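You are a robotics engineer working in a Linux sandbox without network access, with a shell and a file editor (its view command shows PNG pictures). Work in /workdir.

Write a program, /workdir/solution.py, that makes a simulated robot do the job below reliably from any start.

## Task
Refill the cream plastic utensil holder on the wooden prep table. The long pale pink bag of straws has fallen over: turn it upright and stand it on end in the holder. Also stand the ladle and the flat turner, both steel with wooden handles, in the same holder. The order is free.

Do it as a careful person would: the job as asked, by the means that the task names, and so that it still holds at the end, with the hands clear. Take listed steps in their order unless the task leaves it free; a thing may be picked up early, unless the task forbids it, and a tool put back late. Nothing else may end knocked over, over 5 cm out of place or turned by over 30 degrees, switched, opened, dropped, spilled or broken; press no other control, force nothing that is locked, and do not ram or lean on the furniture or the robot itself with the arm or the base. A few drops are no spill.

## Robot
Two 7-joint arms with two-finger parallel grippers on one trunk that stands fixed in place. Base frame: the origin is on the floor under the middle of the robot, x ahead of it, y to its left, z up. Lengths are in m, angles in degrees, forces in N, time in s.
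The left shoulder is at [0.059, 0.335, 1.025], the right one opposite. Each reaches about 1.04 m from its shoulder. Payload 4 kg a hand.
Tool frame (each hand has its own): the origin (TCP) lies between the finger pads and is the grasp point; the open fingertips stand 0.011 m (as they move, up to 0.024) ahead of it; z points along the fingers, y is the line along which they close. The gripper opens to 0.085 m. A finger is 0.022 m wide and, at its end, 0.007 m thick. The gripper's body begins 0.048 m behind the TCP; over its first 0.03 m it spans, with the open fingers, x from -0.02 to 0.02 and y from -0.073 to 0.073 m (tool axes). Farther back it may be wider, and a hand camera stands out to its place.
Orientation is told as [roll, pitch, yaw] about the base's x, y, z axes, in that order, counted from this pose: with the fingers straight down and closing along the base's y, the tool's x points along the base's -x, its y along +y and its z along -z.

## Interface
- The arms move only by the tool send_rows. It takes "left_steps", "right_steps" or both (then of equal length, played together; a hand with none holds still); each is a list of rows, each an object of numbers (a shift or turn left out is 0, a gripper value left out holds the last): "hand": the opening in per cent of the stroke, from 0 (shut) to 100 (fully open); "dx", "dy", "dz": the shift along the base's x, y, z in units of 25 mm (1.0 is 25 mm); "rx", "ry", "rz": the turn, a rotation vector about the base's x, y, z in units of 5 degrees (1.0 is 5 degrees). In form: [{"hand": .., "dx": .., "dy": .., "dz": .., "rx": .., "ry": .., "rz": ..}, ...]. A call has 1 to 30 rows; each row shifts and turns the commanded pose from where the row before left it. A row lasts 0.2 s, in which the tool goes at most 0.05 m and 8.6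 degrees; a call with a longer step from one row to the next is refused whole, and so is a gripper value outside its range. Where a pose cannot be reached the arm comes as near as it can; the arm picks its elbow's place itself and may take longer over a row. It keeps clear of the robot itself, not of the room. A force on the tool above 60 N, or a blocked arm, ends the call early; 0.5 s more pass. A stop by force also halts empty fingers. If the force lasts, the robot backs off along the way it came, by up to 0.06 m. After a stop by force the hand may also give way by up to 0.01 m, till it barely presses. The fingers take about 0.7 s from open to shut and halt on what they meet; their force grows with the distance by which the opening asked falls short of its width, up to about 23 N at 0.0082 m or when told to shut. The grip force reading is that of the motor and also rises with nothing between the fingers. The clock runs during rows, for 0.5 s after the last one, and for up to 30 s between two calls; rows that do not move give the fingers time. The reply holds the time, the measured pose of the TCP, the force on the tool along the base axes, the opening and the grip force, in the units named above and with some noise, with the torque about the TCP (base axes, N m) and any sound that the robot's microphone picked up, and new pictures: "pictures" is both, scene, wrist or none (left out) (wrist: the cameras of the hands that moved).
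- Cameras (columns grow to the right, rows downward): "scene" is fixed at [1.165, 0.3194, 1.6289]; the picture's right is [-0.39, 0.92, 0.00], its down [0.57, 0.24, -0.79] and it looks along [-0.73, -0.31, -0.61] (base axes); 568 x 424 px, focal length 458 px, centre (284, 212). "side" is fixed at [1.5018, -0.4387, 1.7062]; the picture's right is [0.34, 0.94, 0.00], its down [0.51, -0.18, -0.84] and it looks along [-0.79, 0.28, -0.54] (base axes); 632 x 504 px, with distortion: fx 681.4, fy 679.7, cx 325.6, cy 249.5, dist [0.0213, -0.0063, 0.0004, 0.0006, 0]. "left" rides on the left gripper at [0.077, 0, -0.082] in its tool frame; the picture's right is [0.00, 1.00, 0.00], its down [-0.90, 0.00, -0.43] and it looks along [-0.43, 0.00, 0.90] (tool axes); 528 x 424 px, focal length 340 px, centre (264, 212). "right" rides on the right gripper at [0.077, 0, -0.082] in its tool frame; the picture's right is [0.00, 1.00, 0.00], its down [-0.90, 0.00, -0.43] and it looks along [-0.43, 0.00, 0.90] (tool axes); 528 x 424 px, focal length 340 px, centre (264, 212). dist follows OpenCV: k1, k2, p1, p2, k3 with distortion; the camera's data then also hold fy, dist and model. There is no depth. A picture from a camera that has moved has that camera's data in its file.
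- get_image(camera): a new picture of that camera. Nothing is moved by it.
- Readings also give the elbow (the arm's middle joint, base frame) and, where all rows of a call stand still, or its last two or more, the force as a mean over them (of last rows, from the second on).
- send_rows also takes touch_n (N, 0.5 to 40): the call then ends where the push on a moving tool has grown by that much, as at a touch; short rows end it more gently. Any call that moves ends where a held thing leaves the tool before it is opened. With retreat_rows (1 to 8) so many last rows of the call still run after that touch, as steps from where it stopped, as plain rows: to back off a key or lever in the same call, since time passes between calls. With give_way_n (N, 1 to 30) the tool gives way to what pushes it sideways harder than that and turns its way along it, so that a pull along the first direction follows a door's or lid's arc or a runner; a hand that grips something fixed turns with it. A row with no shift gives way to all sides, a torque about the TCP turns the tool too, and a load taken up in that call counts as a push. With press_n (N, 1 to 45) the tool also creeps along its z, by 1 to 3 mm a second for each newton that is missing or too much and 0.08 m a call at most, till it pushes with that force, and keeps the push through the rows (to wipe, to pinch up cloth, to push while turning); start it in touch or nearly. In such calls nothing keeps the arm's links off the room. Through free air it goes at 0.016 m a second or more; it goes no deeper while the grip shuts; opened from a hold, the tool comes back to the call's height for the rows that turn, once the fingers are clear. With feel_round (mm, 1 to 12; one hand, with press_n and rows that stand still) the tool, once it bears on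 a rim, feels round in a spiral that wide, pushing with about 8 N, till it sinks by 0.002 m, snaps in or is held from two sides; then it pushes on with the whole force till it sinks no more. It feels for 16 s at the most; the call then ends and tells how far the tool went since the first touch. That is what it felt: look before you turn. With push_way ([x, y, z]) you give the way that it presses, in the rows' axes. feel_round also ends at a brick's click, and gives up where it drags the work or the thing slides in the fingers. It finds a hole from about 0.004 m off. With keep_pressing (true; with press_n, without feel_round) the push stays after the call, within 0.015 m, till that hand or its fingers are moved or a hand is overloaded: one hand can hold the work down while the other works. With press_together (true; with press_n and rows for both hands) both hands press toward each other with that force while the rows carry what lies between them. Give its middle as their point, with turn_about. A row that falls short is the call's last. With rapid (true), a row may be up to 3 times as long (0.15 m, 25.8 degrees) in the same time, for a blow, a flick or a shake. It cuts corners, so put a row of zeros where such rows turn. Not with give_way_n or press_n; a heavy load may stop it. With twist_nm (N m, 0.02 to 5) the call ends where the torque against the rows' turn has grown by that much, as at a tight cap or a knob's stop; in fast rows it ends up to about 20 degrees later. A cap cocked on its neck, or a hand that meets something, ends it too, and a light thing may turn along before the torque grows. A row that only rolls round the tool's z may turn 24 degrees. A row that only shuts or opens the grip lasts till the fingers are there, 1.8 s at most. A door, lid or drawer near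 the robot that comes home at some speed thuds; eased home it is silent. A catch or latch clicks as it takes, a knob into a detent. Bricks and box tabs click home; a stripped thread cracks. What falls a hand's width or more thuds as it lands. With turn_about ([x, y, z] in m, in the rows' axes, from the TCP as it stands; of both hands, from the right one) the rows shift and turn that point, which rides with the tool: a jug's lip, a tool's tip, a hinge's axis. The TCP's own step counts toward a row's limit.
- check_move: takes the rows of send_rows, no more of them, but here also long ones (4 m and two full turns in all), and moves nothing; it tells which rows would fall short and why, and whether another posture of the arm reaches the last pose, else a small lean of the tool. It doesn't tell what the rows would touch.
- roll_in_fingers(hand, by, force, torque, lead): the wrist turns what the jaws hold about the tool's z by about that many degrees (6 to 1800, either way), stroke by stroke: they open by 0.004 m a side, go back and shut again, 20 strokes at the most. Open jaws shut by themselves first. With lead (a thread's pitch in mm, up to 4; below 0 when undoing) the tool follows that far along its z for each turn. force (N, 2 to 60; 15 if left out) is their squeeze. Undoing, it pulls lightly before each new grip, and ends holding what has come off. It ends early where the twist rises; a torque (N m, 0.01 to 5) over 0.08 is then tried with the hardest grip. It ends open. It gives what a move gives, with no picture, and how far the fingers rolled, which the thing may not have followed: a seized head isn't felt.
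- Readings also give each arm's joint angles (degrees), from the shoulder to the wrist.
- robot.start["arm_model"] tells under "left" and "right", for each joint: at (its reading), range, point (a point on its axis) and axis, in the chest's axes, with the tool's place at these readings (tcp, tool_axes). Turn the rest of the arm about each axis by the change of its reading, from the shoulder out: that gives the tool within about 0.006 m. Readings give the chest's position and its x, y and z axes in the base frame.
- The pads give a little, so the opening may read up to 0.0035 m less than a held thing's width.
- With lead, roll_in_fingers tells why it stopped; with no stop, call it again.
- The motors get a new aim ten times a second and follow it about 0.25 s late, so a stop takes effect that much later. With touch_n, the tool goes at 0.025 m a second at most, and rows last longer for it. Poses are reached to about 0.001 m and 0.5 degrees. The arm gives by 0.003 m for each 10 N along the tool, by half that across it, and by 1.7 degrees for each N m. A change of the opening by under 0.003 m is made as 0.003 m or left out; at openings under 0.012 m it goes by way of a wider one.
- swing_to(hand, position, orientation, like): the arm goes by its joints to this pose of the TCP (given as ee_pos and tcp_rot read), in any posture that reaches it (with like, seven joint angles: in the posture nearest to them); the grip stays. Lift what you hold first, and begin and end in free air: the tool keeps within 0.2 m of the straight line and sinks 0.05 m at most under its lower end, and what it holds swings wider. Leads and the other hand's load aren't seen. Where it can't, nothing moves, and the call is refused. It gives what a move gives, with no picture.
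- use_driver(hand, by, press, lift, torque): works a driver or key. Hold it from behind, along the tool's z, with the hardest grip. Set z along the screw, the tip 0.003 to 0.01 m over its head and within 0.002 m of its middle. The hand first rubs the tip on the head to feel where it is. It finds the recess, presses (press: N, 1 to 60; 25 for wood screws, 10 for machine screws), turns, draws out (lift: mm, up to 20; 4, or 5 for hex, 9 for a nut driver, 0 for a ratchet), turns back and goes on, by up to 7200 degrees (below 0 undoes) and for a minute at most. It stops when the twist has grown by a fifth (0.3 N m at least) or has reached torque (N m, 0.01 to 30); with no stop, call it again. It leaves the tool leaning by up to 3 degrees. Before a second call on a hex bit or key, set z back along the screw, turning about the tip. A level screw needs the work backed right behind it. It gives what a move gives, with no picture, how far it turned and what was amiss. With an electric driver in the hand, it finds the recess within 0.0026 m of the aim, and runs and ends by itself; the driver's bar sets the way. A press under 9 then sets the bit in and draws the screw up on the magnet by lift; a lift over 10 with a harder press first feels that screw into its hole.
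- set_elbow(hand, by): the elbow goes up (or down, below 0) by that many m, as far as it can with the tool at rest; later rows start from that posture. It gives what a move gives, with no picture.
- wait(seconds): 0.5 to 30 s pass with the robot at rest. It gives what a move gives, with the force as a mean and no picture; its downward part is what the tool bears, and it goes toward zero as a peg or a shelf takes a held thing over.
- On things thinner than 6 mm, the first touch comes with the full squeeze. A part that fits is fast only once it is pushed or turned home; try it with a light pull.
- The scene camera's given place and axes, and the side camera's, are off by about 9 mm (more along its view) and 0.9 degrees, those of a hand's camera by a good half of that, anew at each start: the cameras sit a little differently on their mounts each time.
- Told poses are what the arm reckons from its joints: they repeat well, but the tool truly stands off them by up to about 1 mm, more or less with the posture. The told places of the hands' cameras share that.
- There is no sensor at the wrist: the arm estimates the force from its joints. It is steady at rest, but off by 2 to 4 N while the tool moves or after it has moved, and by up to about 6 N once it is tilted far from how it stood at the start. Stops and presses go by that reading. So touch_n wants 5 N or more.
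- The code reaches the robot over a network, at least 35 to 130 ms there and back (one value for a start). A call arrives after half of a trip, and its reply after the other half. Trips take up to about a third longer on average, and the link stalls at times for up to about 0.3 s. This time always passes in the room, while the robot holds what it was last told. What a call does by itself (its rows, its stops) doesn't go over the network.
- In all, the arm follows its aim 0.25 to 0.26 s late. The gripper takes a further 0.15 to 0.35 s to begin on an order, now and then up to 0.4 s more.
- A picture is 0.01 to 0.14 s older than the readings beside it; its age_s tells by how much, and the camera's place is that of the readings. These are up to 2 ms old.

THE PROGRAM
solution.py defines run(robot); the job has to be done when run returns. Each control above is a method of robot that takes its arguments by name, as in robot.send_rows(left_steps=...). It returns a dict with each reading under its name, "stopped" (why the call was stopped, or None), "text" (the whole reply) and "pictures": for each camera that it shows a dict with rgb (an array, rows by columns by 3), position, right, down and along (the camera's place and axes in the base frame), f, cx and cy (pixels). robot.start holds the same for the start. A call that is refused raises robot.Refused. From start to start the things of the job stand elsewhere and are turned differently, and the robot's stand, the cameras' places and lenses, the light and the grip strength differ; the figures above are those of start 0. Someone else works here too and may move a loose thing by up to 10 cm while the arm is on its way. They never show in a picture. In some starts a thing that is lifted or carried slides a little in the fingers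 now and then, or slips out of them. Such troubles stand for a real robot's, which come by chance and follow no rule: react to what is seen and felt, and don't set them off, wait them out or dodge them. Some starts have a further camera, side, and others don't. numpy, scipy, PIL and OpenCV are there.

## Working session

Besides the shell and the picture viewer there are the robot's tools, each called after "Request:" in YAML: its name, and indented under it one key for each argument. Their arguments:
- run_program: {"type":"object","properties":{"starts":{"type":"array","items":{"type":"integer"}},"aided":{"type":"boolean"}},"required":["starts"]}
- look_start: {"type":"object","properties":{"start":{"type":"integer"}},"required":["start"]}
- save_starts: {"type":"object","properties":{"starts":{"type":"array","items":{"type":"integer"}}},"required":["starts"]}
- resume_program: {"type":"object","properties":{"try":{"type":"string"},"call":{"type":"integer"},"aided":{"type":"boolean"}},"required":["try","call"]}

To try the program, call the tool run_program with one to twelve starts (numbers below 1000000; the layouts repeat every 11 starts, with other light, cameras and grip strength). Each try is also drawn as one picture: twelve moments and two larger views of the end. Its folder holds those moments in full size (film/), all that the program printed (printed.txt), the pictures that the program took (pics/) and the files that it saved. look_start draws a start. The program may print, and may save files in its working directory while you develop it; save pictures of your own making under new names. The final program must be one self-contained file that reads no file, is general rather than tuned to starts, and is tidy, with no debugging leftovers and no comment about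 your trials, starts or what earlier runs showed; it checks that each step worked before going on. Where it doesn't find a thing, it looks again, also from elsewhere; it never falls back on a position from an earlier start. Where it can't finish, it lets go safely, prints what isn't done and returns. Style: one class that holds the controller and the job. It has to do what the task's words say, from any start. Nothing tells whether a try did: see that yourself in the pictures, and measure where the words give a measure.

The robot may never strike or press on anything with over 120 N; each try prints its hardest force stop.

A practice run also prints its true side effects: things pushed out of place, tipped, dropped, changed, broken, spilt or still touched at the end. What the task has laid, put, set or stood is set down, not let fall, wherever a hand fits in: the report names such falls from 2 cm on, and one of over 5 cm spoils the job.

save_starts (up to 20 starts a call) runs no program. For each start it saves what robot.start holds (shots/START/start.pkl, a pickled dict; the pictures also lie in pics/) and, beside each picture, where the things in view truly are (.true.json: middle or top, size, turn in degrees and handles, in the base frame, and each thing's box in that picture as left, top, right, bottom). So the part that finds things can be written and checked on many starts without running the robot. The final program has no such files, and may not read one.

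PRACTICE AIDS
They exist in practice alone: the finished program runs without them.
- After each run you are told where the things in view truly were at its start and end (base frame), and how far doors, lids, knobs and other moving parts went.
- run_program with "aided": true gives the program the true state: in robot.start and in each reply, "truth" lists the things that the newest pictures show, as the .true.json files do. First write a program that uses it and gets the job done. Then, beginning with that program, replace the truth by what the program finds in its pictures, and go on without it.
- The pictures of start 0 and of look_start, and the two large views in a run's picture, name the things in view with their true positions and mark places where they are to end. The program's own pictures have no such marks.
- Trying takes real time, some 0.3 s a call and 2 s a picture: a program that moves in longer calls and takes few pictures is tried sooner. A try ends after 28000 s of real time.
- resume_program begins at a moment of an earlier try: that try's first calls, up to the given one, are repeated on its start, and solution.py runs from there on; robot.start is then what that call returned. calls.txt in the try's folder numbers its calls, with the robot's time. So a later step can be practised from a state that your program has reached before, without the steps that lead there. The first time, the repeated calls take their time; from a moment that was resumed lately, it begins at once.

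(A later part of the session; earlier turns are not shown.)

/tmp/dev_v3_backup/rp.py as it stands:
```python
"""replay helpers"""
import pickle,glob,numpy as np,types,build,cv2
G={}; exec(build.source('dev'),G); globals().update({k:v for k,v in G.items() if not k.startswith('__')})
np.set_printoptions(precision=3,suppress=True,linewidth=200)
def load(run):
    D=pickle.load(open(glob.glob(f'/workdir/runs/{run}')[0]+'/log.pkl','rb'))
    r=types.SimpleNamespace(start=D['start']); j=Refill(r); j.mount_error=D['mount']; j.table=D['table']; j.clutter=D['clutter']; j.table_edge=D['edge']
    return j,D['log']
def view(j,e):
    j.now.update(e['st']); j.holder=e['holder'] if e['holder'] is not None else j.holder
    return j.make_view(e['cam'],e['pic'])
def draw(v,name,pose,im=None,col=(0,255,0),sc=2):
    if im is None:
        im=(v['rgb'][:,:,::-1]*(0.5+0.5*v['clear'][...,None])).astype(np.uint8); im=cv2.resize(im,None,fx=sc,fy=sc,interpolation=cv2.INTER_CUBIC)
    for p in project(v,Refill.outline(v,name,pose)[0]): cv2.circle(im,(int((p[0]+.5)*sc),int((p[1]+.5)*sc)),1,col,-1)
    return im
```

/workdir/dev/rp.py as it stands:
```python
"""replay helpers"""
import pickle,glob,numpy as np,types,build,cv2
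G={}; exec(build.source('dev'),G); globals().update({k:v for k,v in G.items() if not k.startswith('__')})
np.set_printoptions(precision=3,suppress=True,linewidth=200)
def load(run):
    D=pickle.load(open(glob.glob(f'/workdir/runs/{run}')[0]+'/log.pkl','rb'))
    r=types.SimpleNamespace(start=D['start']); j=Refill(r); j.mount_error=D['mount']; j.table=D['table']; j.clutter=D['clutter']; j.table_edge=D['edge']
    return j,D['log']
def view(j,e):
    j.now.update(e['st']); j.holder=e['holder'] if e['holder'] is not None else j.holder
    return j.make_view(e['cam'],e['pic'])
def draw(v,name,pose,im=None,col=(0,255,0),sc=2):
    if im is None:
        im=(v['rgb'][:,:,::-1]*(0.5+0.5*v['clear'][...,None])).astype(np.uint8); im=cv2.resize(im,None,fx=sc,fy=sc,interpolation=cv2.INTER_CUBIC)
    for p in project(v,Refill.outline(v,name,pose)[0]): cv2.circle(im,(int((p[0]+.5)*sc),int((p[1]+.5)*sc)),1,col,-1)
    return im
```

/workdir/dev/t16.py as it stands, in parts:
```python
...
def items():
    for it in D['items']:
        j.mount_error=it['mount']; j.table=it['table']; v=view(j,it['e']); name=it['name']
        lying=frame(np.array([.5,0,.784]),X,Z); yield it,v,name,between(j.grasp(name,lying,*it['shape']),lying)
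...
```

View /workdir/runs/030_start34/film.png

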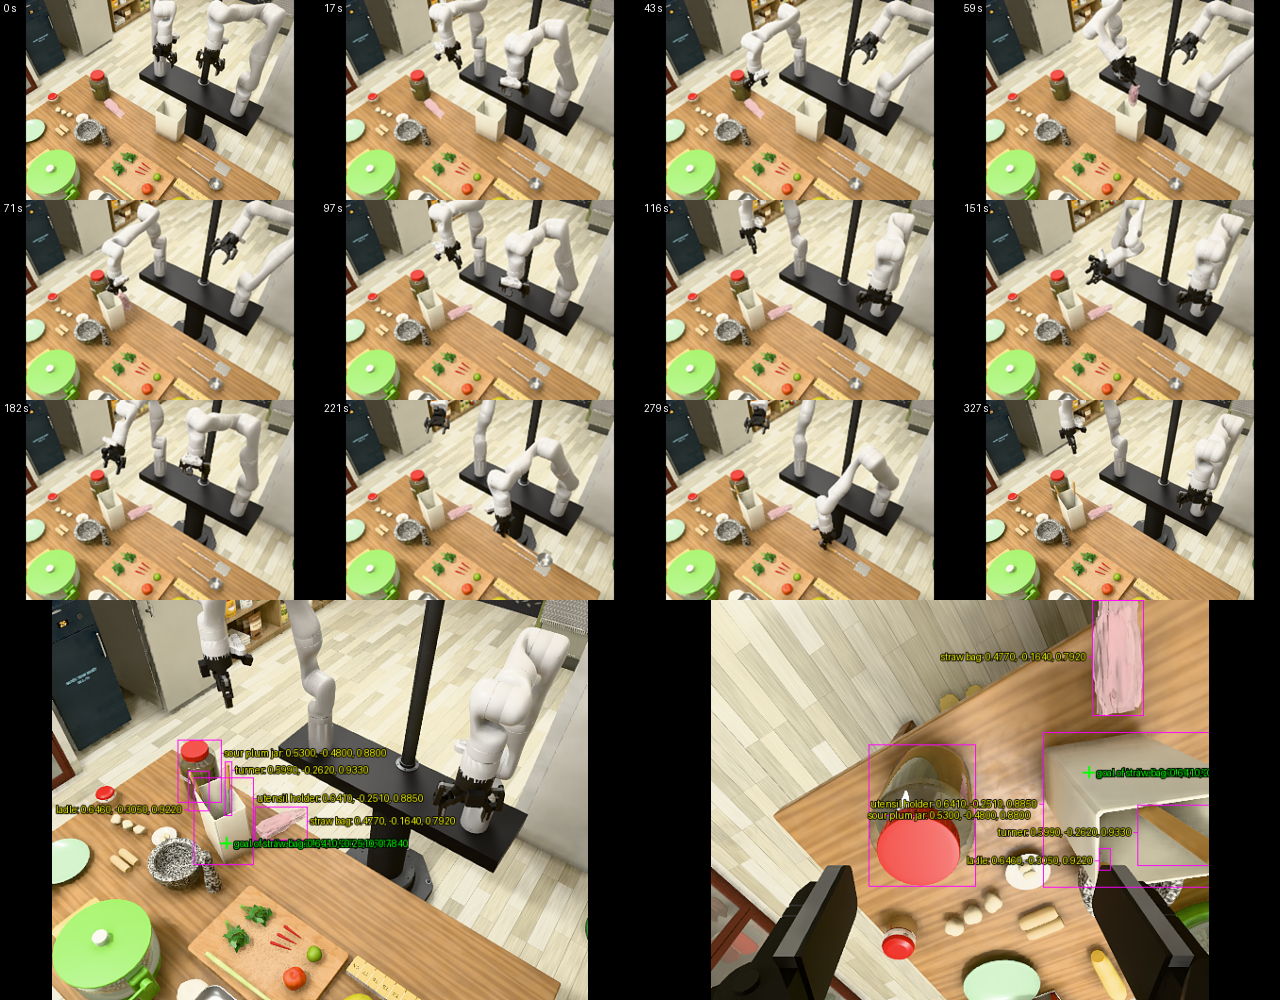

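```bash
cd /workdir/dev; cat p0_head.py
```

```text
"""Refill the utensil holder: stand the bag of straws, the ladle and the turner in it.

Poses are 4x4 matrices in the base frame. A thing's own frame has its origin at the end it is to
stand on, z toward its other end, x out of its flat face and y across its width. The holder's
frame lies in the middle of its underside, with x along its length.
"""
import itertools

import cv2
import numpy as np
from scipy import ndimage, optimize, spatial
from scipy.spatial.transform import Rotation, Slerp

X, Y, Z = np.eye(3)
HANDS = ("left", "right")
OTHER = {"left": "right", "right": "left"}
FINGERS_DOWN = np.diag([-1.0, 1.0, -1.0])
STROKE = 0.085
TIPS = 0.024 * Z
EMPTY = 0.0008
TOUCH = 6
CELL = 0.0025
WAYPOINTS = 12
MOVED = 0.01
TRIES = 14
WOOD_RED = 0.22


def box(x, y, z):
    """Corners of the box that spans the three ranges."""
    return np.array(list(itertools.product(x, y, z)), float)


def ring(radius, x, z):
    """A circle in the plane of a thing's flat face, at the given x and round the given z."""
    angle = np.linspace(0, 2 * np.pi, 20, endpoint=False)
    return np.c_[np.full(20, x), radius * np.cos(angle), z + radius * np.sin(angle)]


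def rounded(half_x, half_y, radius, z):
    """A level rectangle with rounded corners."""
    angle = np.radians([90 * k + a for k in range(4) for a in (0.1, 30, 60, 89.9)])
    way = np.c_[np.cos(angle), np.sin(angle)]
    return np.c_[np.sign(way) * [half_x - radius, half_y - radius] + radius * way, np.full(16, z)]


def handle(top):
    """A utensil's wooden handle, which ends at the given z."""
    return np.concatenate([rounded(0.0038, 0.0088, 0.0035, z) for z in (top - HANDLE_LENGTH, top)])


USUAL_TABLE_HEIGHT = 0.78
RIM, FLOOR = 0.21, 0.004
OUTER, INNER = np.array([0.075, 0.05]), np.array([0.071, 0.046])
LENGTH = {"bag": 0.19, "ladle": 0.284, "turner": 0.30}
HANDLE_LENGTH = 0.1
UTENSILS = ("ladle", "turner")
LYING_FACES = (("turner", 1), ("ladle", 1), ("ladle", -1))

# Each thing as a list of convex parts. A utensil's parts are its handle, shaft and head.
PARTS = {
    "holder": [np.r_[rounded(*OUTER, 0.008, 0), rounded(*OUTER, 0.008, RIM)],
               rounded(*INNER, 0.004, RIM)],
    "bag": [np.r_[box((-0.016, 0.016), (-0.028, 0.028), (0, 0.11)),
                  box((-0.011, 0.011), (-0.023, 0.023), (0.19,))]],
    "ladle": [handle(0.284),
              box((-0.001, 0.001), (-0.004, 0.004), (0.064, 0.184)),
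              np.r_[ring(0.034, 0.022, 0.034), ring(0.028, 0.007, 0.034),
                    ring(0.012, -0.004, 0.034)]],
    "turner": [handle(0.3),
               box((-0.001, 0.001), (-0.004, 0.004), (0.074, 0.2)),
               box((-0.003, -0.001), (-0.033, 0.033), (0, 0.074))],
}


def unit(vector):
    return vector / np.linalg.norm(vector, axis=-1, keepdims=True)


def shift(vector):
    pose = np.eye(4)
    pose[:3, 3] = vector
    return pose


def turn(axis, degrees, about=(0, 0, 0)):
    """The motion that turns about an axis through a point."""
    pose = np.eye(4)
    pose[:3, :3] = Rotation.from_rotvec(np.radians(degrees) * unit(axis)).as_matrix()
    pose[:3, 3] = about - pose[:3, :3] @ about
    return pose


def frame(origin, z, x):
    """The pose with the given origin and z, and its x as near to the given one as can be."""
    z = unit(z)
    x = unit(x - z * (x @ z))
    pose = shift(origin)
    pose[:3, :3] = np.c_[x, np.cross(z, x), z]
    return pose


def level(degrees):
    return np.array([np.cos(np.radians(degrees)), np.sin(np.radians(degrees)), 0])


def bearing(vector):
    return np.degrees(np.arctan2(vector[1], vector[0]))


def place(pose, points):
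    return points @ pose[:3, :3].T + pose[:3, 3]


def raised(pose, height):
    return shift(height * Z) @ pose


def between(start, end):
    """The pose of one frame as seen from another."""
    return np.linalg.inv(start) @ end


def difference(start, end):
    """The shift and the rotation vector that lead from one pose to another."""
    spin = Rotation.from_matrix(end[:3, :3] @ start[:3, :3].T).as_rotvec()
    return end[:3, 3] - start[:3, 3], spin


def apart(start, end):
    """How far two poses differ, a radian counting as 0.15 m."""
    move, spin = difference(start, end)
    return np.linalg.norm(move) + 0.15 * np.linalg.norm(spin)


def blend(start, end, share):
    move, spin = difference(start, end)
    pose = shift(start[:3, 3] + share * move)
    pose[:3, :3] = Rotation.from_rotvec(share * spin).as_matrix() @ start[:3, :3]
    return pose


def project(view, points):
    """Pixel positions of base-frame points; those behind the camera land far outside."""
    local = (points - view["pose"][:3, 3]) @ view["pose"][:3, :3]
    pixels = view["centre"] + view["f"] * local[..., :2] / np.maximum(local[..., 2:], 1e-3)
    return np.clip(pixels, -20000, 20000).astype(np.float32)


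def sample(image, pixels):
    """The image's values at a 2-d array of pixel positions, zero outside it."""
    return cv2.remap(image, pixels.astype(np.float32), None, cv2.INTER_LINEAR)


def ahead_of(view, points):
    """How far points lie beyond the nearest plane at which a camera sees anything."""
    return (points - view["pose"][:3, 3]) @ view["pose"][:3, 2] - 0.02


def silhouette(view, points):
    """The mask of the points' convex hull in a view, leaving out its part behind the camera."""
    mask, depth = np.zeros(view["rgb"].shape[:2], np.uint8), ahead_of(view, points)
    front, back = depth > 0, depth <= 0
    if front.any():
        share = depth[front, None] / (depth[front, None] - depth[back])
        cuts = points[front, None] + share[..., None] * (points[back] - points[front, None])
        pixels = project(view, np.r_[points[front], cuts.reshape(-1, 3)])
        cv2.fillConvexPoly(mask, cv2.convexHull(np.int32(pixels * 8)), 1, shift=3)
    return mask


def fingertip(opening):
    """How far the fingertips stand ahead of the TCP; they swing forward as they shut."""
    return min(0.024, np.sqrt(0.0572 ** 2 - (opening / 2 - 0.005) ** 2) - 0.032)


def gripper_boxes(opening):
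    """Boxes round a hand, as (low corner, high corner) in the tool frame."""
    half, tip = opening / 2, fingertip(opening)
    spans = [(-0.011, 0.011, half + 0.013, tip - 0.036, tip),
             (-0.018, 0.018, half + 0.021, tip - 0.044, tip - 0.036),
             (-0.020, 0.020, 0.8 * half + 0.037, -0.045, tip - 0.044),
             (-0.020, 0.020, 0.4 * half + 0.058, -0.098, -0.045),
             (-0.036, 0.036, 0.038, -0.310, -0.078),
             (-0.055, -0.03, 0.022, -0.128, -0.080),
             (0.0300, 0.099, 0.022, -0.132, -0.076),
             (0.0300, 0.086, 0.046, -0.172, -0.138)]
    return np.array([[(x0, -y, z0), (x1, y, z1)] for x0, x1, y, z0, z1 in spans])


def clearance(tool, opening, points):
    """The distance from a hand to the nearest of the points, up to 0.1 m."""
    local = place(np.linalg.inv(tool), points)
    local = local[(np.abs(local - [0, 0, -0.14]) < [0.2, 0.18, 0.27]).all(1), None]
    low, high = gripper_boxes(opening).transpose(1, 0, 2)
    outside = np.maximum(low - local, local - high)
    gaps = np.linalg.norm(np.maximum(outside, 0), axis=2) + np.minimum(outside.max(2), 0)
    return gaps.min(initial=0.1)


def surface(parts):
    """Points along the edges of convex parts."""
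    points = [np.linspace(a, b, 2 + int(np.linalg.norm(a - b) / 0.008))
              for part in parts for face in part[spatial.ConvexHull(part).simplices]
              for a, b in itertools.combinations(face, 2)]
    points = np.concatenate(points)
    return points[np.unique(np.rint(points / 0.006), axis=0, return_index=True)[1]]


def detours(start, route, body, shoulder):
    """Variants of a route, each with a cost.

    They turn sooner or later, bend toward the shoulder, and keep the body's lowest point up.
    """
    shares = np.linspace(0, 1, WAYPOINTS + 1)[1:]
    inward = np.sin(np.pi * shares)[:, None] * unit((shoulder - route[:, :3, 3]) * [1, 1, 0])
    spins = Slerp([0, *shares], Rotation.from_matrix([start[:3, :3], *route[:, :3, :3]]))
    first, last = (place(pose, body)[:, 2].min() for pose in (start, route[-1]))
    ramps = np.minimum(first + 0.4 * shares, last + 0.4 * (1 - shares))
    summits = ((min(first, last) - 0.1, 0.04), (max(first, last), 0), (max(first, last) + 0.06, 0.06))
    for haste in (1, 0.65, 1.5):
        turned = route.copy()
        turned[:, :3, :3] = spins(shares ** haste).as_matrix()
        lowest = (turned[:, 2, :3] @ body.T).min(1) + turned[:, 2, 3]
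        for (summit, toll), pull in itertools.product(summits, (0, 0.07, 0.14)):
            poses = turned.copy()
            poses[:, :3, 3] += pull * inward + np.outer((ramps.clip(None, summit) - lowest).clip(0), Z)
            yield poses, toll + pull + 0.04 * (haste != 1)


def distance_field(obstacles):
    """A function that tells, to about a centimetre, how far points are from the obstacles."""
    def index(points):
        cells = np.rint((points - [0.1, -0.9, 0.7]) / 0.01).astype(int).clip(0, np.array(free.shape) - 1)
        return tuple(np.moveaxis(cells, -1, 0))

    free = np.ones((90, 180, 55), bool)
    free[index(obstacles)] = False
    field = ndimage.distance_transform_edt(free, 0.01)
    return lambda points: field[index(points)]


SURFACE = {name: surface(PARTS[name]) for name in LENGTH}
SURFACE["holder"] = np.concatenate([
    np.linspace(a, b, 2 + int(np.linalg.norm(a - b) / 0.008)) for z in np.linspace(0, RIM, 11)
    for a, b in zip(rounded(*OUTER, 0.008, z), np.roll(rounded(*OUTER, 0.008, z), 1, 0))])
HAND_CORNERS = np.concatenate([box(*span.T) for span in (*gripper_boxes(STROKE), gripper_boxes(0)[0])])
CAMERA_MOUNT = frame((0.077, 0, -0.082), np.array([-0.43, 0, 0.903]), Y)
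# Midway between those corners of the open fingers that the hand's camera sees nearest together.
FINGER_GAP = np.array([-0.011, 0, 0.008])
# The way from the middle of the ladle's bowl, on whose rim it rolls, to its centre of mass.
LADLE_POISE = unit(np.array([-0.018, 0, 0.1]))

# How far the fingers open to take a thing, how they close on it, and how high the hand goes.
APPROACH = {"bag": STROKE, "ladle": 0.045, "turner": 0.045}
GRIP_WIDTH = {"bag": (EMPTY, 0.03), "handle": (0.014, 0.022), "shaft": (0.004, 0.012)}
HOVER = 0.25
ENTRY = RIM + 0.035
CLEAR, LEAVE = 0.05, 0.13

# Pinched by its top, the soft bag hangs like this in the tool frame once the hand is tilted.
BAG_GRIP = turn(Y, -40) @ frame(0.171 * Z, -Z, -X)
# Above the rim the hand keeps the bag nearer to the mouth's middle, and may tilt further.
BAG_ENTRY = shift([-0.025, 0, -0.017]) @ turn(Y, 12)
# The hand lets go of the bag with its fingers nearly upright, their tips where they were before.
BAG_EXIT = turn(Y, -23, TIPS)
# How far the bag's foot should hang behind the hand, and swings forward with each degree of tilt.
BAG_LAG, BAG_SWING = 0.008, 0.0017

# The left hand's tour over the table as (position, yaw, pitch); the right hand mirrors it.
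TOUR = [((0.45, 0.38, 1.18), 30, 0), ((0.52, 0.20, 1.15), 90, 0), ((0.56, 0.30, 1.17), 170, 15),
        ((0.50, 0.22, 1.17), 250, 0), ((0.47, 0.19, 1.17), 195, -8)]
REST = [-12, 14, -8, 66, 2, 100, 150]
```

```bash
cd /workdir/dev; cat p1_move.py; cat p3_plan.py
```

```text
class Refill:
    """Finds the things, plans and makes the arms' moves, and sees the job through."""

    def __init__(self, robot):
        self.robot = robot
        self.now = dict(robot.start)
        self.arms = {hand: {key: np.array(value) for key, value in model.items()}
                     for hand, model in robot.start["arm_model"].items()}
        self.mount_error = {camera: np.eye(4) for camera in (*HANDS, "scene")}
        self.table = USUAL_TABLE_HEIGHT
        self.cells = np.mgrid[0.25:0.9:CELL, -0.8:0.8:CELL, :1].reshape(3, -1, 640).transpose(1, 2, 0)
        self.table_edge = None
        self.clutter = np.empty((0, 3))
        self.holder = None
        self.lying = {}
        self.inside = {}
        self.straws = np.empty((0, 3))
        self.order = list(LENGTH)
        self.standing = set()
        self.grasps_tried = []
        self.blocked = []
        self.holding = None
        self.trail = []
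        self.log = []  # DEV
        self.began = __import__("time").time()  # DEV

    def trace(self, *words):  # DEV
        print("%.0f" % self.now["clock"], *[np.round(w, 3) if isinstance(w, (float, np.floating, np.ndarray)) else w for w in words])  # DEV
#DEV
    # ---------------------------------------------------------------- moving

    def pose(self, hand):
        pose = shift(self.now[hand + "_ee_pos"])
        angles = Rotation.from_euler("xyz", self.now[hand + "_tcp_rot"], degrees=True)
        pose[:3, :3] = angles.as_matrix() @ FINGERS_DOWN
        return pose

    def joints(self, hand):
        return np.array(self.now[hand + "_joint angles"], float)

    def opening(self, hand):
        return self.now[hand + "_opening"]

    def rows(self, hand, poses):
        """The rows that lead a hand from where it is through the poses."""
        rows = []
        for start, end in zip([self.pose(hand), *poses], poses):
            move, spin = difference(start, end)
            values = np.r_[move / 0.025, np.degrees(spin) / 5].tolist()
            rows.append(dict(zip(("dx", "dy", "dz", "rx", "ry", "rz"), values)))
        return rows

    def in_reach(self, hand, poses):
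        reply = self.robot.check_move(**{hand + "_steps": self.rows(hand, list(poses))})
        if "fall short" in reply["text"]: self.trace("short", reply["text"])  # DEV
        return "fall short" not in reply["text"]

    def play(self, paths, pace, opening=None, **options):
        """Lead each hand through its poses in even steps. Returns why it was stopped, or None."""
        steps = {}
        for hand, poses in paths.items():
            poses = [self.pose(hand), *poses]
            run = np.cumsum([0] + [max(np.linalg.norm(move) / 0.05, np.linalg.norm(spin) / 0.15, 1e-6)
                                   for move, spin in map(difference, poses, poses[1:])])
            marks = np.linspace(0, run[-1], int(run[-1] / pace) + 2)[1:]
            legs = np.clip(np.searchsorted(run, marks), 1, len(run) - 1)
            steps[hand] = [blend(poses[i - 1], poses[i], (mark - run[i - 1]) / (run[i] - run[i - 1]))
                           for i, mark in zip(legs, marks)]
        count = max(map(len, steps.values())) + 1
        for first in range(0, count, 30):
            rows = {hand + "_steps": self.rows(hand, (poses + poses[-1:] * count)[:count][first:][:30])
                    for hand, poses in steps.items()}
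            if opening is not None:
                for hand_rows in rows.values():
                    hand_rows[0]["hand"] = 100 * opening / STROKE
            self.now.update(self.robot.send_rows(**rows, **options))
            if self.now["stopped"]:
                self.trace("stopped", self.now["stopped"][:110])  # DEV
                return self.now["stopped"]
        return None

    def move(self, hand, poses, pace=0.85, opening=None):
        """Move through free air; anything but a clean arrival is an error."""
        if not self.in_reach(hand, poses):
            raise RuntimeError("the arm cannot go the planned way")
        if self.holding:
            self.trail += [self.pose(hand), *poses[:-1]]
        stopped = self.play({hand: poses}, pace, opening)
        self.trace("  moved", hand, self.pose(hand)[:3, 3], self.joints(hand).round(), self.opening(hand))  # DEV
        if stopped or np.linalg.norm(difference(self.pose(hand), poses[-1])[0]) > 0.01:
            raise RuntimeError(stopped or "the hand fell short")

    def feel(self, hand, pose):
        """Move slowly to a pose. Returns how far from it a touch has stopped the hand."""
        for force in (TOUCH, TOUCH + 2, TOUCH + 2):
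            before = self.pose(hand)
            stopped = self.play({hand: [pose]}, 0.1, touch_n=force)
            if not stopped or np.linalg.norm(difference(before, self.pose(hand))[0]) < 0.004:
                break
            if np.linalg.norm(difference(self.pose(hand), pose)[0]) < 0.02:
                break
        self.trace("  felt", hand, self.pose(hand)[:3, 3], difference(self.pose(hand), pose)[0], self.now[hand + "_force"])  # DEV
        return np.linalg.norm(difference(self.pose(hand), pose)[0])

    def grip(self, hand, opening):
        self.now.update(self.robot.send_rows(**{hand + "_steps": [{"hand": 100 * opening / STROKE}]}))
        self.trace("  grip", hand, opening, self.opening(hand), self.now[hand + "_grasp_force"])  # DEV

    @staticmethod
    def tour_pose(hand, position, yaw, pitch):
        pose = turn(Z, yaw, position) @ frame(position, -Z, -X) @ turn(Y, pitch)
        mirror = np.diag([1, 1 if hand == "left" else -1, 1, 1])
        return mirror @ pose @ mirror

    def rise(self, hand, height):
        """Lift a hand straight up to a height above the table, unless it is there already."""
        pose = self.pose(hand)
        if pose[2, 3] < self.table + height - 0.02:
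            self.play({hand: [raised(pose, self.table + height - pose[2, 3])]}, 0.85)

    def travel(self, hand, goals, keep_off=()):
        """Take an empty hand to the best of some (pose, cost) where it is clear of given points."""
        other = spatial.cKDTree(self.way_so_far(OTHER[hand])["swept"])
        avoided = spatial.cKDTree(np.array([*other.data, *keep_off]))
        options = [([goal], cost, {}) for goal, cost in goals
                   if avoided.query(place(goal, np.outer([0, -0.1, -0.2, -0.3], Z)))[0].min() > 0.18]
        for way in self.extend([self.way_so_far(hand)], lambda _: options):
            if apart(self.pose(hand), way["end"]) < 0.02:
                return True
            if (other.query(way["swept"][6:])[0].min() > 0.15 and avoided.query(way["swept"][-6:])[0].min() > 0.17
                    and self.in_reach(hand, way["legs"][0])):
                return not self.play({hand: way["legs"][0]}, 0.85, STROKE)
        return False

    def rest(self):
        """Bring the empty hands to their own sides, with the arms in their most relaxed posture."""
        for hand in HANDS:
            self.rise(hand, 0.36)
        for hand in sorted(HANDS, key=lambda hand: -abs(self.pose(hand)[1, 3])):
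            goal = self.tour_pose(hand, *TOUR[0])
            if not self.travel(hand, [(goal, 0)]) or np.abs(self.joints(hand) - REST).max() > 35:
                self.rise(hand, 0.36 if apart(self.pose(hand), goal) < 0.03 else 0.46)
                angles = Rotation.from_matrix(goal[:3, :3] @ FINGERS_DOWN).as_euler("xyz", True)
                self.now.update(self.robot.swing_to(hand=hand, position=goal[:3, 3].tolist(),
                                                    orientation=angles.tolist(), like=REST))
            if self.opening(hand) < STROKE - 0.003:
                self.grip(hand, STROKE)

    # ---------------------------------------------------------------- the arms' reach

    def chain(self, hand, joints):
        """For rows of joint angles: a point on each axis, the axes, and the tool's pose."""
        arm = self.arms[hand]
        spin = np.tile(np.eye(3), (len(joints), 1, 1))
        offset = np.array(self.robot.start["chest position"])
        points, axes = [], []
        for angle, point, axis in zip(np.radians(joints - arm["at"]).T, arm["point"], unit(arm["axis"])):
            points.append(spin @ point + offset)
            axes.append(spin @ axis)
            spin = spin @ Rotation.from_rotvec(np.outer(angle, axis)).as_matrix()
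            offset = points[-1] - spin @ point
        tool = np.tile(np.eye(4), (len(joints), 1, 1))
        tool[:, :3, :3], tool[:, :3, 3] = spin @ arm["tool_axes"].T, spin @ arm["tcp"] + offset
        return np.stack(points, 1), np.stack(axes, 1), tool

    def reach_step(self, hand, joints, targets, wish=0):
        """The change of the joints, nearest to the wished one, that takes the tool to the targets.

        Also returns how far the tool is from them now.
        """
        points, axes, tool = self.chain(hand, joints)
        twist = Rotation.from_matrix(targets[:, :3, :3] @ tool[:, :3, :3].transpose(0, 2, 1))
        error = np.c_[(targets - tool)[:, :3, 3], 0.3 * twist.as_rotvec()]
        slopes = np.concatenate([np.cross(axes, tool[:, None, :3, 3] - points), 0.3 * axes], 2)
        gram = slopes.transpose(0, 2, 1) @ slopes + 1e-4 * np.eye(6)
        wish = np.radians(wish + 0 * joints)[..., None]
        change = wish + slopes @ np.linalg.solve(gram, error[..., None] - slopes.transpose(0, 2, 1) @ wish)
        return np.degrees(change[..., 0]), np.linalg.norm(error, axis=1)

    def postures(self, hand, joints, goals, roll_first):
        """For each row of joint angles, the nearest posture that reaches its goal, or comes near it.

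        With roll_first, the last joint begins by taking up the turn about the tool's own axis.
        """
        low, high = self.arms[hand]["range"].T
        _, axes, tool = self.chain(hand, joints)
        spin = Rotation.from_matrix(goals[:, :3, :3] @ tool[:, :3, :3].transpose(0, 2, 1)).as_quat()
        end = joints.copy()
        end[:, 6] += roll_first * 2 * np.degrees(np.arctan2((spin[:, :3] * axes[:, 6]).sum(1), spin[:, 3]))
        for _ in range(25):
            change = self.reach_step(hand, end, goals, 0.3 * (joints - end) * (np.arange(7) < 6))[0]
            end += change * np.minimum(1, 20 / np.abs(change).max(1, keepdims=True).clip(1))
            end[:, 6] = (end[:, 6] + 180) % 360 - 180
            end[:, :6] = end[:, :6].clip(low[:6], high[:6])
        return end

    def skeleton(self, hand, joints):
        """For rows of joint angles: six points from the elbow to the TCP."""
        points, _, tool = self.chain(hand, joints)
        elbow, wrist, tcp = points[:, 3], points[:, 5], tool[:, :3, 3]
        return np.stack([elbow, (elbow + wrist) / 2, wrist, (2 * wrist + tcp) / 3,
                         (wrist + 2 * tcp) / 3, tcp], 1)

    def follow(self, hand, joints, paths):
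        """Foresee how an arm tracks each of many paths, moving its joints as little as it can.

        Returns the last joint angles, a cost for the strain on the way (infinite where the arm
        fails or comes near the trunk or the table) and the points that the arm sweeps.
        """
        low, high = self.arms[hand]["range"].T
        strain, swept = np.zeros(len(paths)), []
        for targets in paths.transpose(1, 0, 2, 3):
            for share in (1 / 3, 1 / 2, 1, 1, 1):
                change, miss = self.reach_step(hand, joints, targets)
                joints = np.clip(joints + share * change, low, high)
            spare = np.minimum(joints - low, high - joints)
            room = np.minimum(spare.min(1), (joints[:, 3] - low[3]) / 2)
            arm = self.skeleton(hand, joints)
            sound = ((miss < 0.003) & (room > 3) & (arm[:, :3, 2].min(1) > self.table + 0.25)
                     & (np.linalg.norm(arm[..., :2], axis=2).min(1) > 0.11))
            cost = np.maximum(0, 1 - room / 20) ** 2 + 3 * np.maximum(0, self.table + 0.45 - arm[:, 0, 2])
            strain = np.maximum(strain, np.where(sound, cost, np.inf))
            swept.append(arm)
        return joints, strain, np.concatenate(swept, 1)

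    def way_so_far(self, hand):
        """The empty way, which begins and ends where the hand is."""
        return {"hand": hand, "end": self.pose(hand), "joints": self.joints(hand), "legs": [],
                "swept": self.skeleton(hand, self.joints(hand)[None])[0], "cost": 0}

    def extend(self, ways, options, held=None):
        """Lengthen ways of one hand by a leg that the arm can follow and that touches nothing.

        options(way) lists (poses, cost, notes): the hand travels to the first of the poses and
        then passes straight through the others. Returns the best few new ways, cheapest first.
        """
        trials = [dict(way, **notes, start=way["end"], poses=np.array(poses), cost=way["cost"] + cost)
                  for way in ways for poses, cost, notes in options(way)]
        if not trials:
            return []
        hand, joints = ways[0]["hand"], np.array([trial["joints"] for trial in trials])
        straight = np.array([trial["poses"] for trial in trials])
        ends = np.array([self.postures(hand, joints, straight[:, 0], roll) for roll in (False, True)])
        effort = np.abs(ends - joints).max(2) / 600
        outlook = effort + [self.follow(hand, end, straight)[1] for end in ends]
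        better = outlook.argmin(0), np.arange(len(trials))
        ends, effort, outlook = ends[better], effort[better], outlook[better] + [way["cost"] for way in trials]
        candidates = []
        for i in np.argsort(outlook)[:min(16, np.isfinite(outlook).sum())]:
            route = self.chain(hand, np.linspace(joints[i], ends[i], WAYPOINTS + 1)[1:])[2]
            route[-1] = straight[i, 0]
            trial = trials[i]
            trial["body"] = np.r_[HAND_CORNERS, place(trial["grip"], SURFACE[held][::3])] if held else HAND_CORNERS
            for poses, toll in detours(trial["start"], route, trial["body"], self.arms[hand]["point"][1]):
                candidates.append((i, np.r_[poses, straight[i, 1:]], trial["cost"] + effort[i] + toll))
        if not candidates:
            return []
        origins, paths, costs = map(np.array, zip(*candidates))
        ends, strain, swept = self.follow(hand, joints[origins], paths)
        if held:
            grips = np.array([trials[i]["grip"] for i in origins])
            costs = costs + self.harm_of_drop(held, paths @ grips[:, None])
        distance = distance_field(self.obstacles(held))
        best = {}
        for k in np.argsort(costs + strain)[:np.isfinite(strain).sum()]:
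            way = trials[origins[k]]
            if origins[k] not in best and self.is_clear(way, paths[k, :WAYPOINTS], distance):
                best[origins[k]] = dict(way, end=paths[k, -1], joints=ends[k], cost=costs[k] + strain[k],
                                        legs=way["legs"] + [paths[k]], swept=np.r_[way["swept"], swept[k]])
        if held and getattr(self, "diag", 0): print(*[(hand, trials[i].get("shape"), round(bearing(straight[i, 0, :3, 2])), round(outlook[i], 2), int(np.isfinite(strain[origins == i]).sum()), round(best[i]["cost"], 2) if i in best else None, joints[i].round()) for i in dict.fromkeys(origins)], sep="\n")  # DEV
        return list(best.values())

    def harm_of_drop(self, name, paths):
        """For rows of a held thing's poses, a cost for passing over the floor or over other things."""
        middles = (paths @ [0, 0, LENGTH[name] / 2, 1])[..., :2]
        costs = 1.5 * ~self.over_table(middles, 0.02)
        if len(self.clutter):
            costs = costs + 0.7 * (spatial.cKDTree(self.clutter[:, :2]).query(middles)[0] < 0.03)
        return costs.mean(1) + 0.2 * costs.max(1)

    @staticmethod
    def is_clear(way, route, distance):
        """Whether the hand, and what it holds, keep their distance from the obstacles on a route."""
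        points = np.array([place(pose, way["body"]) for pose in (way["start"], *route)])
        gaps = distance(np.concatenate([points, (points[1:] + points[:-1]) / 2])).min(1)
        return gaps.min() >= min(0.025, gaps[0], gaps[WAYPOINTS])

    # ---------------------------------------------------------------- planning

    def obstacles(self, *left_out):
        """Points on everything that is known to be on the table, but for the named things."""
        poses = {name: self.holder @ pose for name, pose in self.inside.items()}
        poses.update(self.lying, holder=self.holder)
        return np.concatenate([self.clutter] + [place(pose, SURFACE[name]) for name, pose in poses.items()
                                                if name not in left_out and pose is not None])

    def grasp(self, name, pose, distance, tilt, camera_side):
        """The tool's pose with the fingertips round a lying thing, at a distance from its top."""
        along = unit(pose[:3, 2] * [1, 1, 0])
        spot = place(pose, (LENGTH[name] - distance) * Z) - (0.011 if name == "bag" else 0.007) * Z
        spot[2] = max(spot[2], self.table + 0.002)
        tool = turn(np.cross(Z, along), tilt, spot) @ frame(spot + TIPS, -Z, camera_side * along)
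        return raised(tool, 0.011 * np.sin(np.radians(abs(tilt))))

    def top_grasps(self, name):
        """Grasps (distance, tilt, camera side, cost) by which a thing can be stood in the holder."""
        if name == "bag":
            return [(0.023, 15, 1, 0), (0.021, 8, 1, 0.2), (0.019, 0, 1, 0.5)]
        return [(0.035, tilt, side, (tilt - 10) ** 2 / 1000 + 0.2 * (side < 0))
                for tilt, side in ((20, 1), (30, 1), (10, 1), (0, 1), (30, -1), (20, -1), (10, -1))]

    def middle_grasps(self, name):
        """Grasps by which a thing can be laid down elsewhere."""
        distances = (0.1, 0.08, 0.12, 0.06, 0.14) if name == "bag" else (0.085, 0.05, 0.02, 0.13, 0.17)
        return [(distance, tilt, side, 0.15 * rank + abs(tilt) / 100)
                for rank, distance in enumerate(distances) for tilt in (0, 15, -15) for side in (1, -1)]

    def picks(self, name, pose, grasps, least_gap):
        """The options for taking up a lying thing. A grasp that has been tried before costs more."""
        options, obstacles = [], self.obstacles(name)
        for *shape, cost in grasps:
            tool = self.grasp(name, pose, *shape)
            gap = clearance(tool, APPROACH[name], obstacles)
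            cost += 0.2 * self.grasps_tried.count((name, *shape))
            if gap > least_gap:
                options.append(([raised(tool, HOVER), tool, raised(tool, HOVER)],
                                cost + 40 * max(0, 0.025 - gap),
                                {"shape": tuple(shape), "grip": between(tool, pose)}))
        return sorted(options, key=lambda option: option[1])[:7]

    def slots(self, name):
        """Poses in the holder's frame in which a thing will stay standing, each with a cost.

        The bag stands at one end. A utensil stands on its head at the other end and leans on a
        long wall; the ladle leans best with its bowl open to the middle, and toward a corner.
        """
        if name == "bag":
            return [(turn(Z, end) @ shift([0.0435, 0, RIM - 0.022]) @ turn(Y, 5)
                     @ frame(-0.171 * Z, Z, -X), 0) for end in (0, 180)]
        poses = {(wall, swing, face, along): self.leaning(name, wall, swing, face, along)
                 for wall, swing, face, along in itertools.product(
                     (1, -1), (0, 15, -15, 30, -30), (1, -1), np.linspace(-0.034, 0.034, 9))}
        costs = {key: self.crowding(name, pose) + abs(key[1]) / 100 + 0.4 * (pose[2, 2] < 0.98)
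                 for key, pose in poses.items()}
        least, best = min(costs.values()), {}
        for key, pose in poses.items():
            blocked = sum(np.linalg.norm(foot - pose[:2, 3]) < 0.015 for foot in self.blocked)
            cost = costs[key] - least + blocked
            if costs[key] < least + 1.5 and cost < best.get(key[:3], (None, np.inf))[1]:
                best[key[:3]] = pose, cost
        return list(best.values())

    @staticmethod
    def leaning(name, wall, swing, face, along):
        """The pose of a utensil that stands in the holder and leans on one of its long walls."""
        outward = level(90 * wall + swing)
        lean = 5 if name == "turner" else 7 if face < 0 else 13
        pose = turn(np.cross(Z, outward), lean) @ frame(0 * Z, Z, face * outward)
        if name == "ladle":
            poise = np.degrees(pose[0, :3] @ LADLE_POISE) * np.sign(along)
            pose = turn(Y, max(2, 4 - poise) * np.sign(along)) @ pose
        pose = raised(pose, FLOOR - place(pose, SURFACE[name])[:, 2].min())
        at_rim = place(pose, box((-0.004, 0.004), (-0.009, 0.009), (RIM - pose[2, 3],)))
        pose[:2, 3] = along, wall * (INNER[1] - 0.0015 - (wall * at_rim[:, 1]).max())
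        return pose

    def crowding(self, name, pose):
        """A cost for what a utensil's head comes close to on its way down to a pose in the holder."""
        points = place(pose, SURFACE[name])
        head = points[points[:, 2] < 0.08, :2]
        cost = 200 * max(0, 0.005 - (INNER - np.abs(head)).min()) + 8 * (0.034 - abs(pose[0, 3]))
        others = [(place(known, SURFACE[other]), 2.5) for other, known in self.inside.items()]
        for spots, weight in (*others, (self.straws, 5)):
            if len(spots):
                gaps = spatial.distance.cdist(head, spots[:, :2]).min(1)
                nearness = np.clip(1.3 - gaps / 0.007, 0, 1)
                cost += nearness.max() + weight * nearness.mean()
        return cost

    def insertions(self, name, grip, slots):
        """The options for standing a held thing in the holder and drawing the hand away."""
        obstacles = self.obstacles(name, "holder" if name == "bag" else None)
        options = []
        for slot, cost in slots:
            tool = self.holder @ slot @ np.linalg.inv(grip)
            entry, last = (tool @ BAG_ENTRY, tool @ BAG_EXIT) if name == "bag" else (tool, tool)
            poses = [raised(entry, ENTRY), raised(entry, ENTRY / 2), tool, raised(last, CLEAR), raised(tool, LEAVE)]
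            gap = min(clearance(pose, 0.045, obstacles) for pose in poses[2:4])
            near_wall = (tool[:3, 2] * [1, 1, 0]) @ (self.holder @ slot)[:3, 2] < 0
            if gap > (-0.004 if self.holding else 0.003):
                options.append((poses, cost + 40 * max(0, 0.012 - gap) + (name == "ladle" and near_wall),
                                {"slot": slot, "grip": grip}))
        return options

    def free_places(self, name):
        """Poses near a lying thing, nearest first, in which there would be room round its top."""
        pose, obstacles = self.lying[name], self.obstacles(name)
        ground = spatial.cKDTree(obstacles[:, :2])
        middle, steps = place(pose, LENGTH[name] / 2 * Z), np.linspace(-0.21, 0.21, 15)
        changes = [(5 * np.hypot(x, y) + 5 * max(x, 0) + abs(yaw) / 200, x, y, yaw)
                   for x, y, yaw in itertools.product(steps, steps, range(-150, 181, 30))]
        for cost, x, y, yaw in sorted(changes)[1:]:
            laid = shift([x, y, 0]) @ turn(Z, yaw, middle) @ pose
            points = place(laid, SURFACE[name][::4])
            gaps = (clearance(self.grasp(name, laid, *grasp[:3]), APPROACH[name], obstacles)
                    for grasp in self.top_grasps(name)[:3])
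            if (self.over_table(points, 0.02).all() and np.abs(points[:, 1]).max() < 0.62
                    and ground.query(points[:, :2])[0].min() > 0.02 and any(gap > 0.025 for gap in gaps)):
                yield laid, cost

    def better_places(self, name, slots):
        """Those of the free places from which a hand could stand the thing in the holder."""
        for laid, cost in itertools.islice(self.free_places(name), 60):
            if ways := self.ways_in(name, laid, slots):
                yield laid, cost + min(way["cost"] for way in ways)

    def layings(self, name, grip, places):
        """The options for laying a held thing down at one of the places."""
        obstacles, options = self.obstacles(name), []
        for laid, cost in places:
            tool = laid @ np.linalg.inv(grip)
            gap = clearance(tool, APPROACH[name], obstacles)
            if gap > 0.005:
                options.append(([raised(tool, HOVER), tool, raised(tool, HOVER)],
                                cost + 40 * max(0, 0.025 - gap), {"laid": laid}))
        return options

    def viewpoints(self, target, distance, elevations):
        """Tool poses whose camera looks at the target, upright or upside down."""
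        for yaw, elevation, roll in itertools.product(range(0, 360, 15), elevations, (1, -1)):
            back = turn(level(yaw - 90), elevation)[:3, :3] @ level(yaw)
            camera = frame(target + distance * back, -back, roll * level(yaw + 90))
            yield camera @ np.linalg.inv(CAMERA_MOUNT)

    def post_watcher(self, way):
        """Put the idle hand where its camera sees the holder, and the held thing from the side."""
        hand, hinge = OTHER[way["hand"]], way["end"][:3, 1]
        for distance in (0.46, 0.6):
            goals = []
            for tool in self.viewpoints(place(self.holder, (RIM + 0.05) * Z), distance, (20, 32, 44)):
                side_on = abs(np.cross(Z, tool[:3, 1]) @ hinge) if "slot" in way else 1
                goals.append((tool, 3 * max(0, 0.75 - side_on)))
            if self.travel(hand, goals, way["swept"]):
                return True
        return False

    def choose(self, ways):
        """The best of the ways that is within reach, with the other hand posted to watch."""
        for way in sorted(ways, key=lambda way: way["cost"])[:8]:
            if self.post_watcher(way) and self.in_reach(way["hand"], np.concatenate(way["legs"])):
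                self.trace("watch", self.pose(OTHER[way["hand"]])[:3, 3], self.pose(OTHER[way["hand"]])[:3, 2], np.cross(Z, self.pose(OTHER[way["hand"]])[:3, 1]) @ way["end"][:3, 1])  # DEV
                self.trace("way", way["hand"], way["cost"], way.get("shape"), "heading", bearing(way["end"][:3, 2]), way["slot"][:3, 3] if "slot" in way else place(way["laid"], 0.12 * Z))  # DEV
                return way
        return None

    def ways(self, name, picks, options):
        """Each hand's best whole ways: to one of the picks, then to one of options(way)."""
        ways = []
        for hand, side in zip(HANDS, (1, -1)):
            own = [(poses, cost + 5 * max(0, -side * poses[1][1, 3]), notes) for poses, cost, notes in picks]
            ways += self.extend(self.extend([self.way_so_far(hand)], lambda _: own), options, name)
        return ways

    def ways_in(self, name, pose, slots):
        """The ways to take a thing that lies at a pose by its top and to stand it in the holder."""
        def options(way):
            return self.insertions(name, BAG_GRIP if name == "bag" else way["grip"], slots)

        return self.ways(name, self.picks(name, pose, self.top_grasps(name), 0.012), options)
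```

```bash
cd /workdir/dev; cat show.py | head -30; python3 - <<'E'
from rp import *
j,L=load('030_start34')
for i,e in enumerate(L[:40]):
    print(i, {k:(v if not hasattr(v,'shape') else '') for k,v in e.items() if k in('camera','clock','kind')} if isinstance(e,dict) else (type(e), [type(x) for x in e][:4]))
E
ls ../runs/030_start34/film; sed -n 25,50p ../runs/030_start34/calls.txt | cut -c1-150
```

```text
"""show.py run ncols scale idx...   (no idx: list the looks with truth)"""
import pickle,sys,cv2,numpy as np,glob
d=glob.glob(f'/workdir/runs/{sys.argv[1]}')[0]; D=pickle.load(open(d+'/log.pkl','rb')); L=D['log']
if len(sys.argv)==2:
    last={}
    for i,e in enumerate(L):
        out=[]
        for t in e['truth'] or []:
            if t['name'] in('ladle','turner','straw bag','utensil holder'):
                k=(tuple(t['centre']),t.get('yaw'),t.get('tilt'),tuple(t.get('foot_top_z',())))
                if last.get(t['name'])!=k: out.append(f"{t['name'][:6]} {t['centre']} y{t.get('yaw')} t{t.get('tilt')} {t.get('foot_top_z')}".replace(', ',' '))
                last[t['name']]=k
        if out or e['by']!='tour': print(i,round(e['st']['clock']),e['cam'],e['by'][:9],*out)
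else:
    n=int(sys.argv[2]); sc=float(sys.argv[3]); ims=[]
    for i in map(int,sys.argv[4:]):
        im=cv2.resize(L[i]['pic']['rgb'][:,:,::-1],(int(528*sc),int(424*sc)),interpolation=cv2.INTER_AREA if sc<1 else cv2.INTER_CUBIC).copy(); cv2.putText(im,f"{i} {L[i]['cam']}",(4,16),0,0.55,(0,0,255),2); ims.append(im)
    while len(ims)%n: ims.append(0*ims[0])
    cv2.imwrite('/workdir/dev/m.png',np.vstack([np.hstack(ims[k:k+n]) for k in range(0,len(ims),n)]))
0 {}
1 {}
2 {}
3 {}
4 {}
5 {}
6 {}
7 {}
8 {}
9 {}
10 {}
11 {}
12 {}
13 {}
14 {}
15 {}
16 {}
17 {}
18 {}
19 {}
20 {}
21 {}
22 {}
23 {}
24 {}
25 {}
26 {}
27 {}
28 {}
29 {}
30 {}
31 {}
32 {}
33 {}
34 {}
35 {}
36 {}
37 {}
38 {}
39 {}
00_0s.png
01_17s.png
02_43s.png
03_59s.png
04_71s.png
05_97s.png
06_116s.png
07_151s.png
08_182s.png
09_221s.png
10_279s.png
11_327s.png
25 39.5 s send_rows
26 39.6 s check_move
27 39.7 s check_move
28 42.6 s send_rows
29 42.7 s get_image
30 42.9 s check_move
31 44.5 s send_rows
32 44.6 s get_image
33 44.8 s check_move
34 46.0 s send_rows
35 46.2 s get_image
36 46.3 s get_image
37 49.2 s send_rows
38 51.5 s send_rows
39 51.6 s check_move
40 54.2 s send_rows
41 54.5 s check_move
42 57.9 s send_rows
43 59.3 s wait
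44 59.4 s get_image
45 59.6 s get_image
46 59.7 s check_move
47 59.8 s get_image
48 60.0 s get_image
49 60.1 s check_move
50 64.0 s send_rows
```

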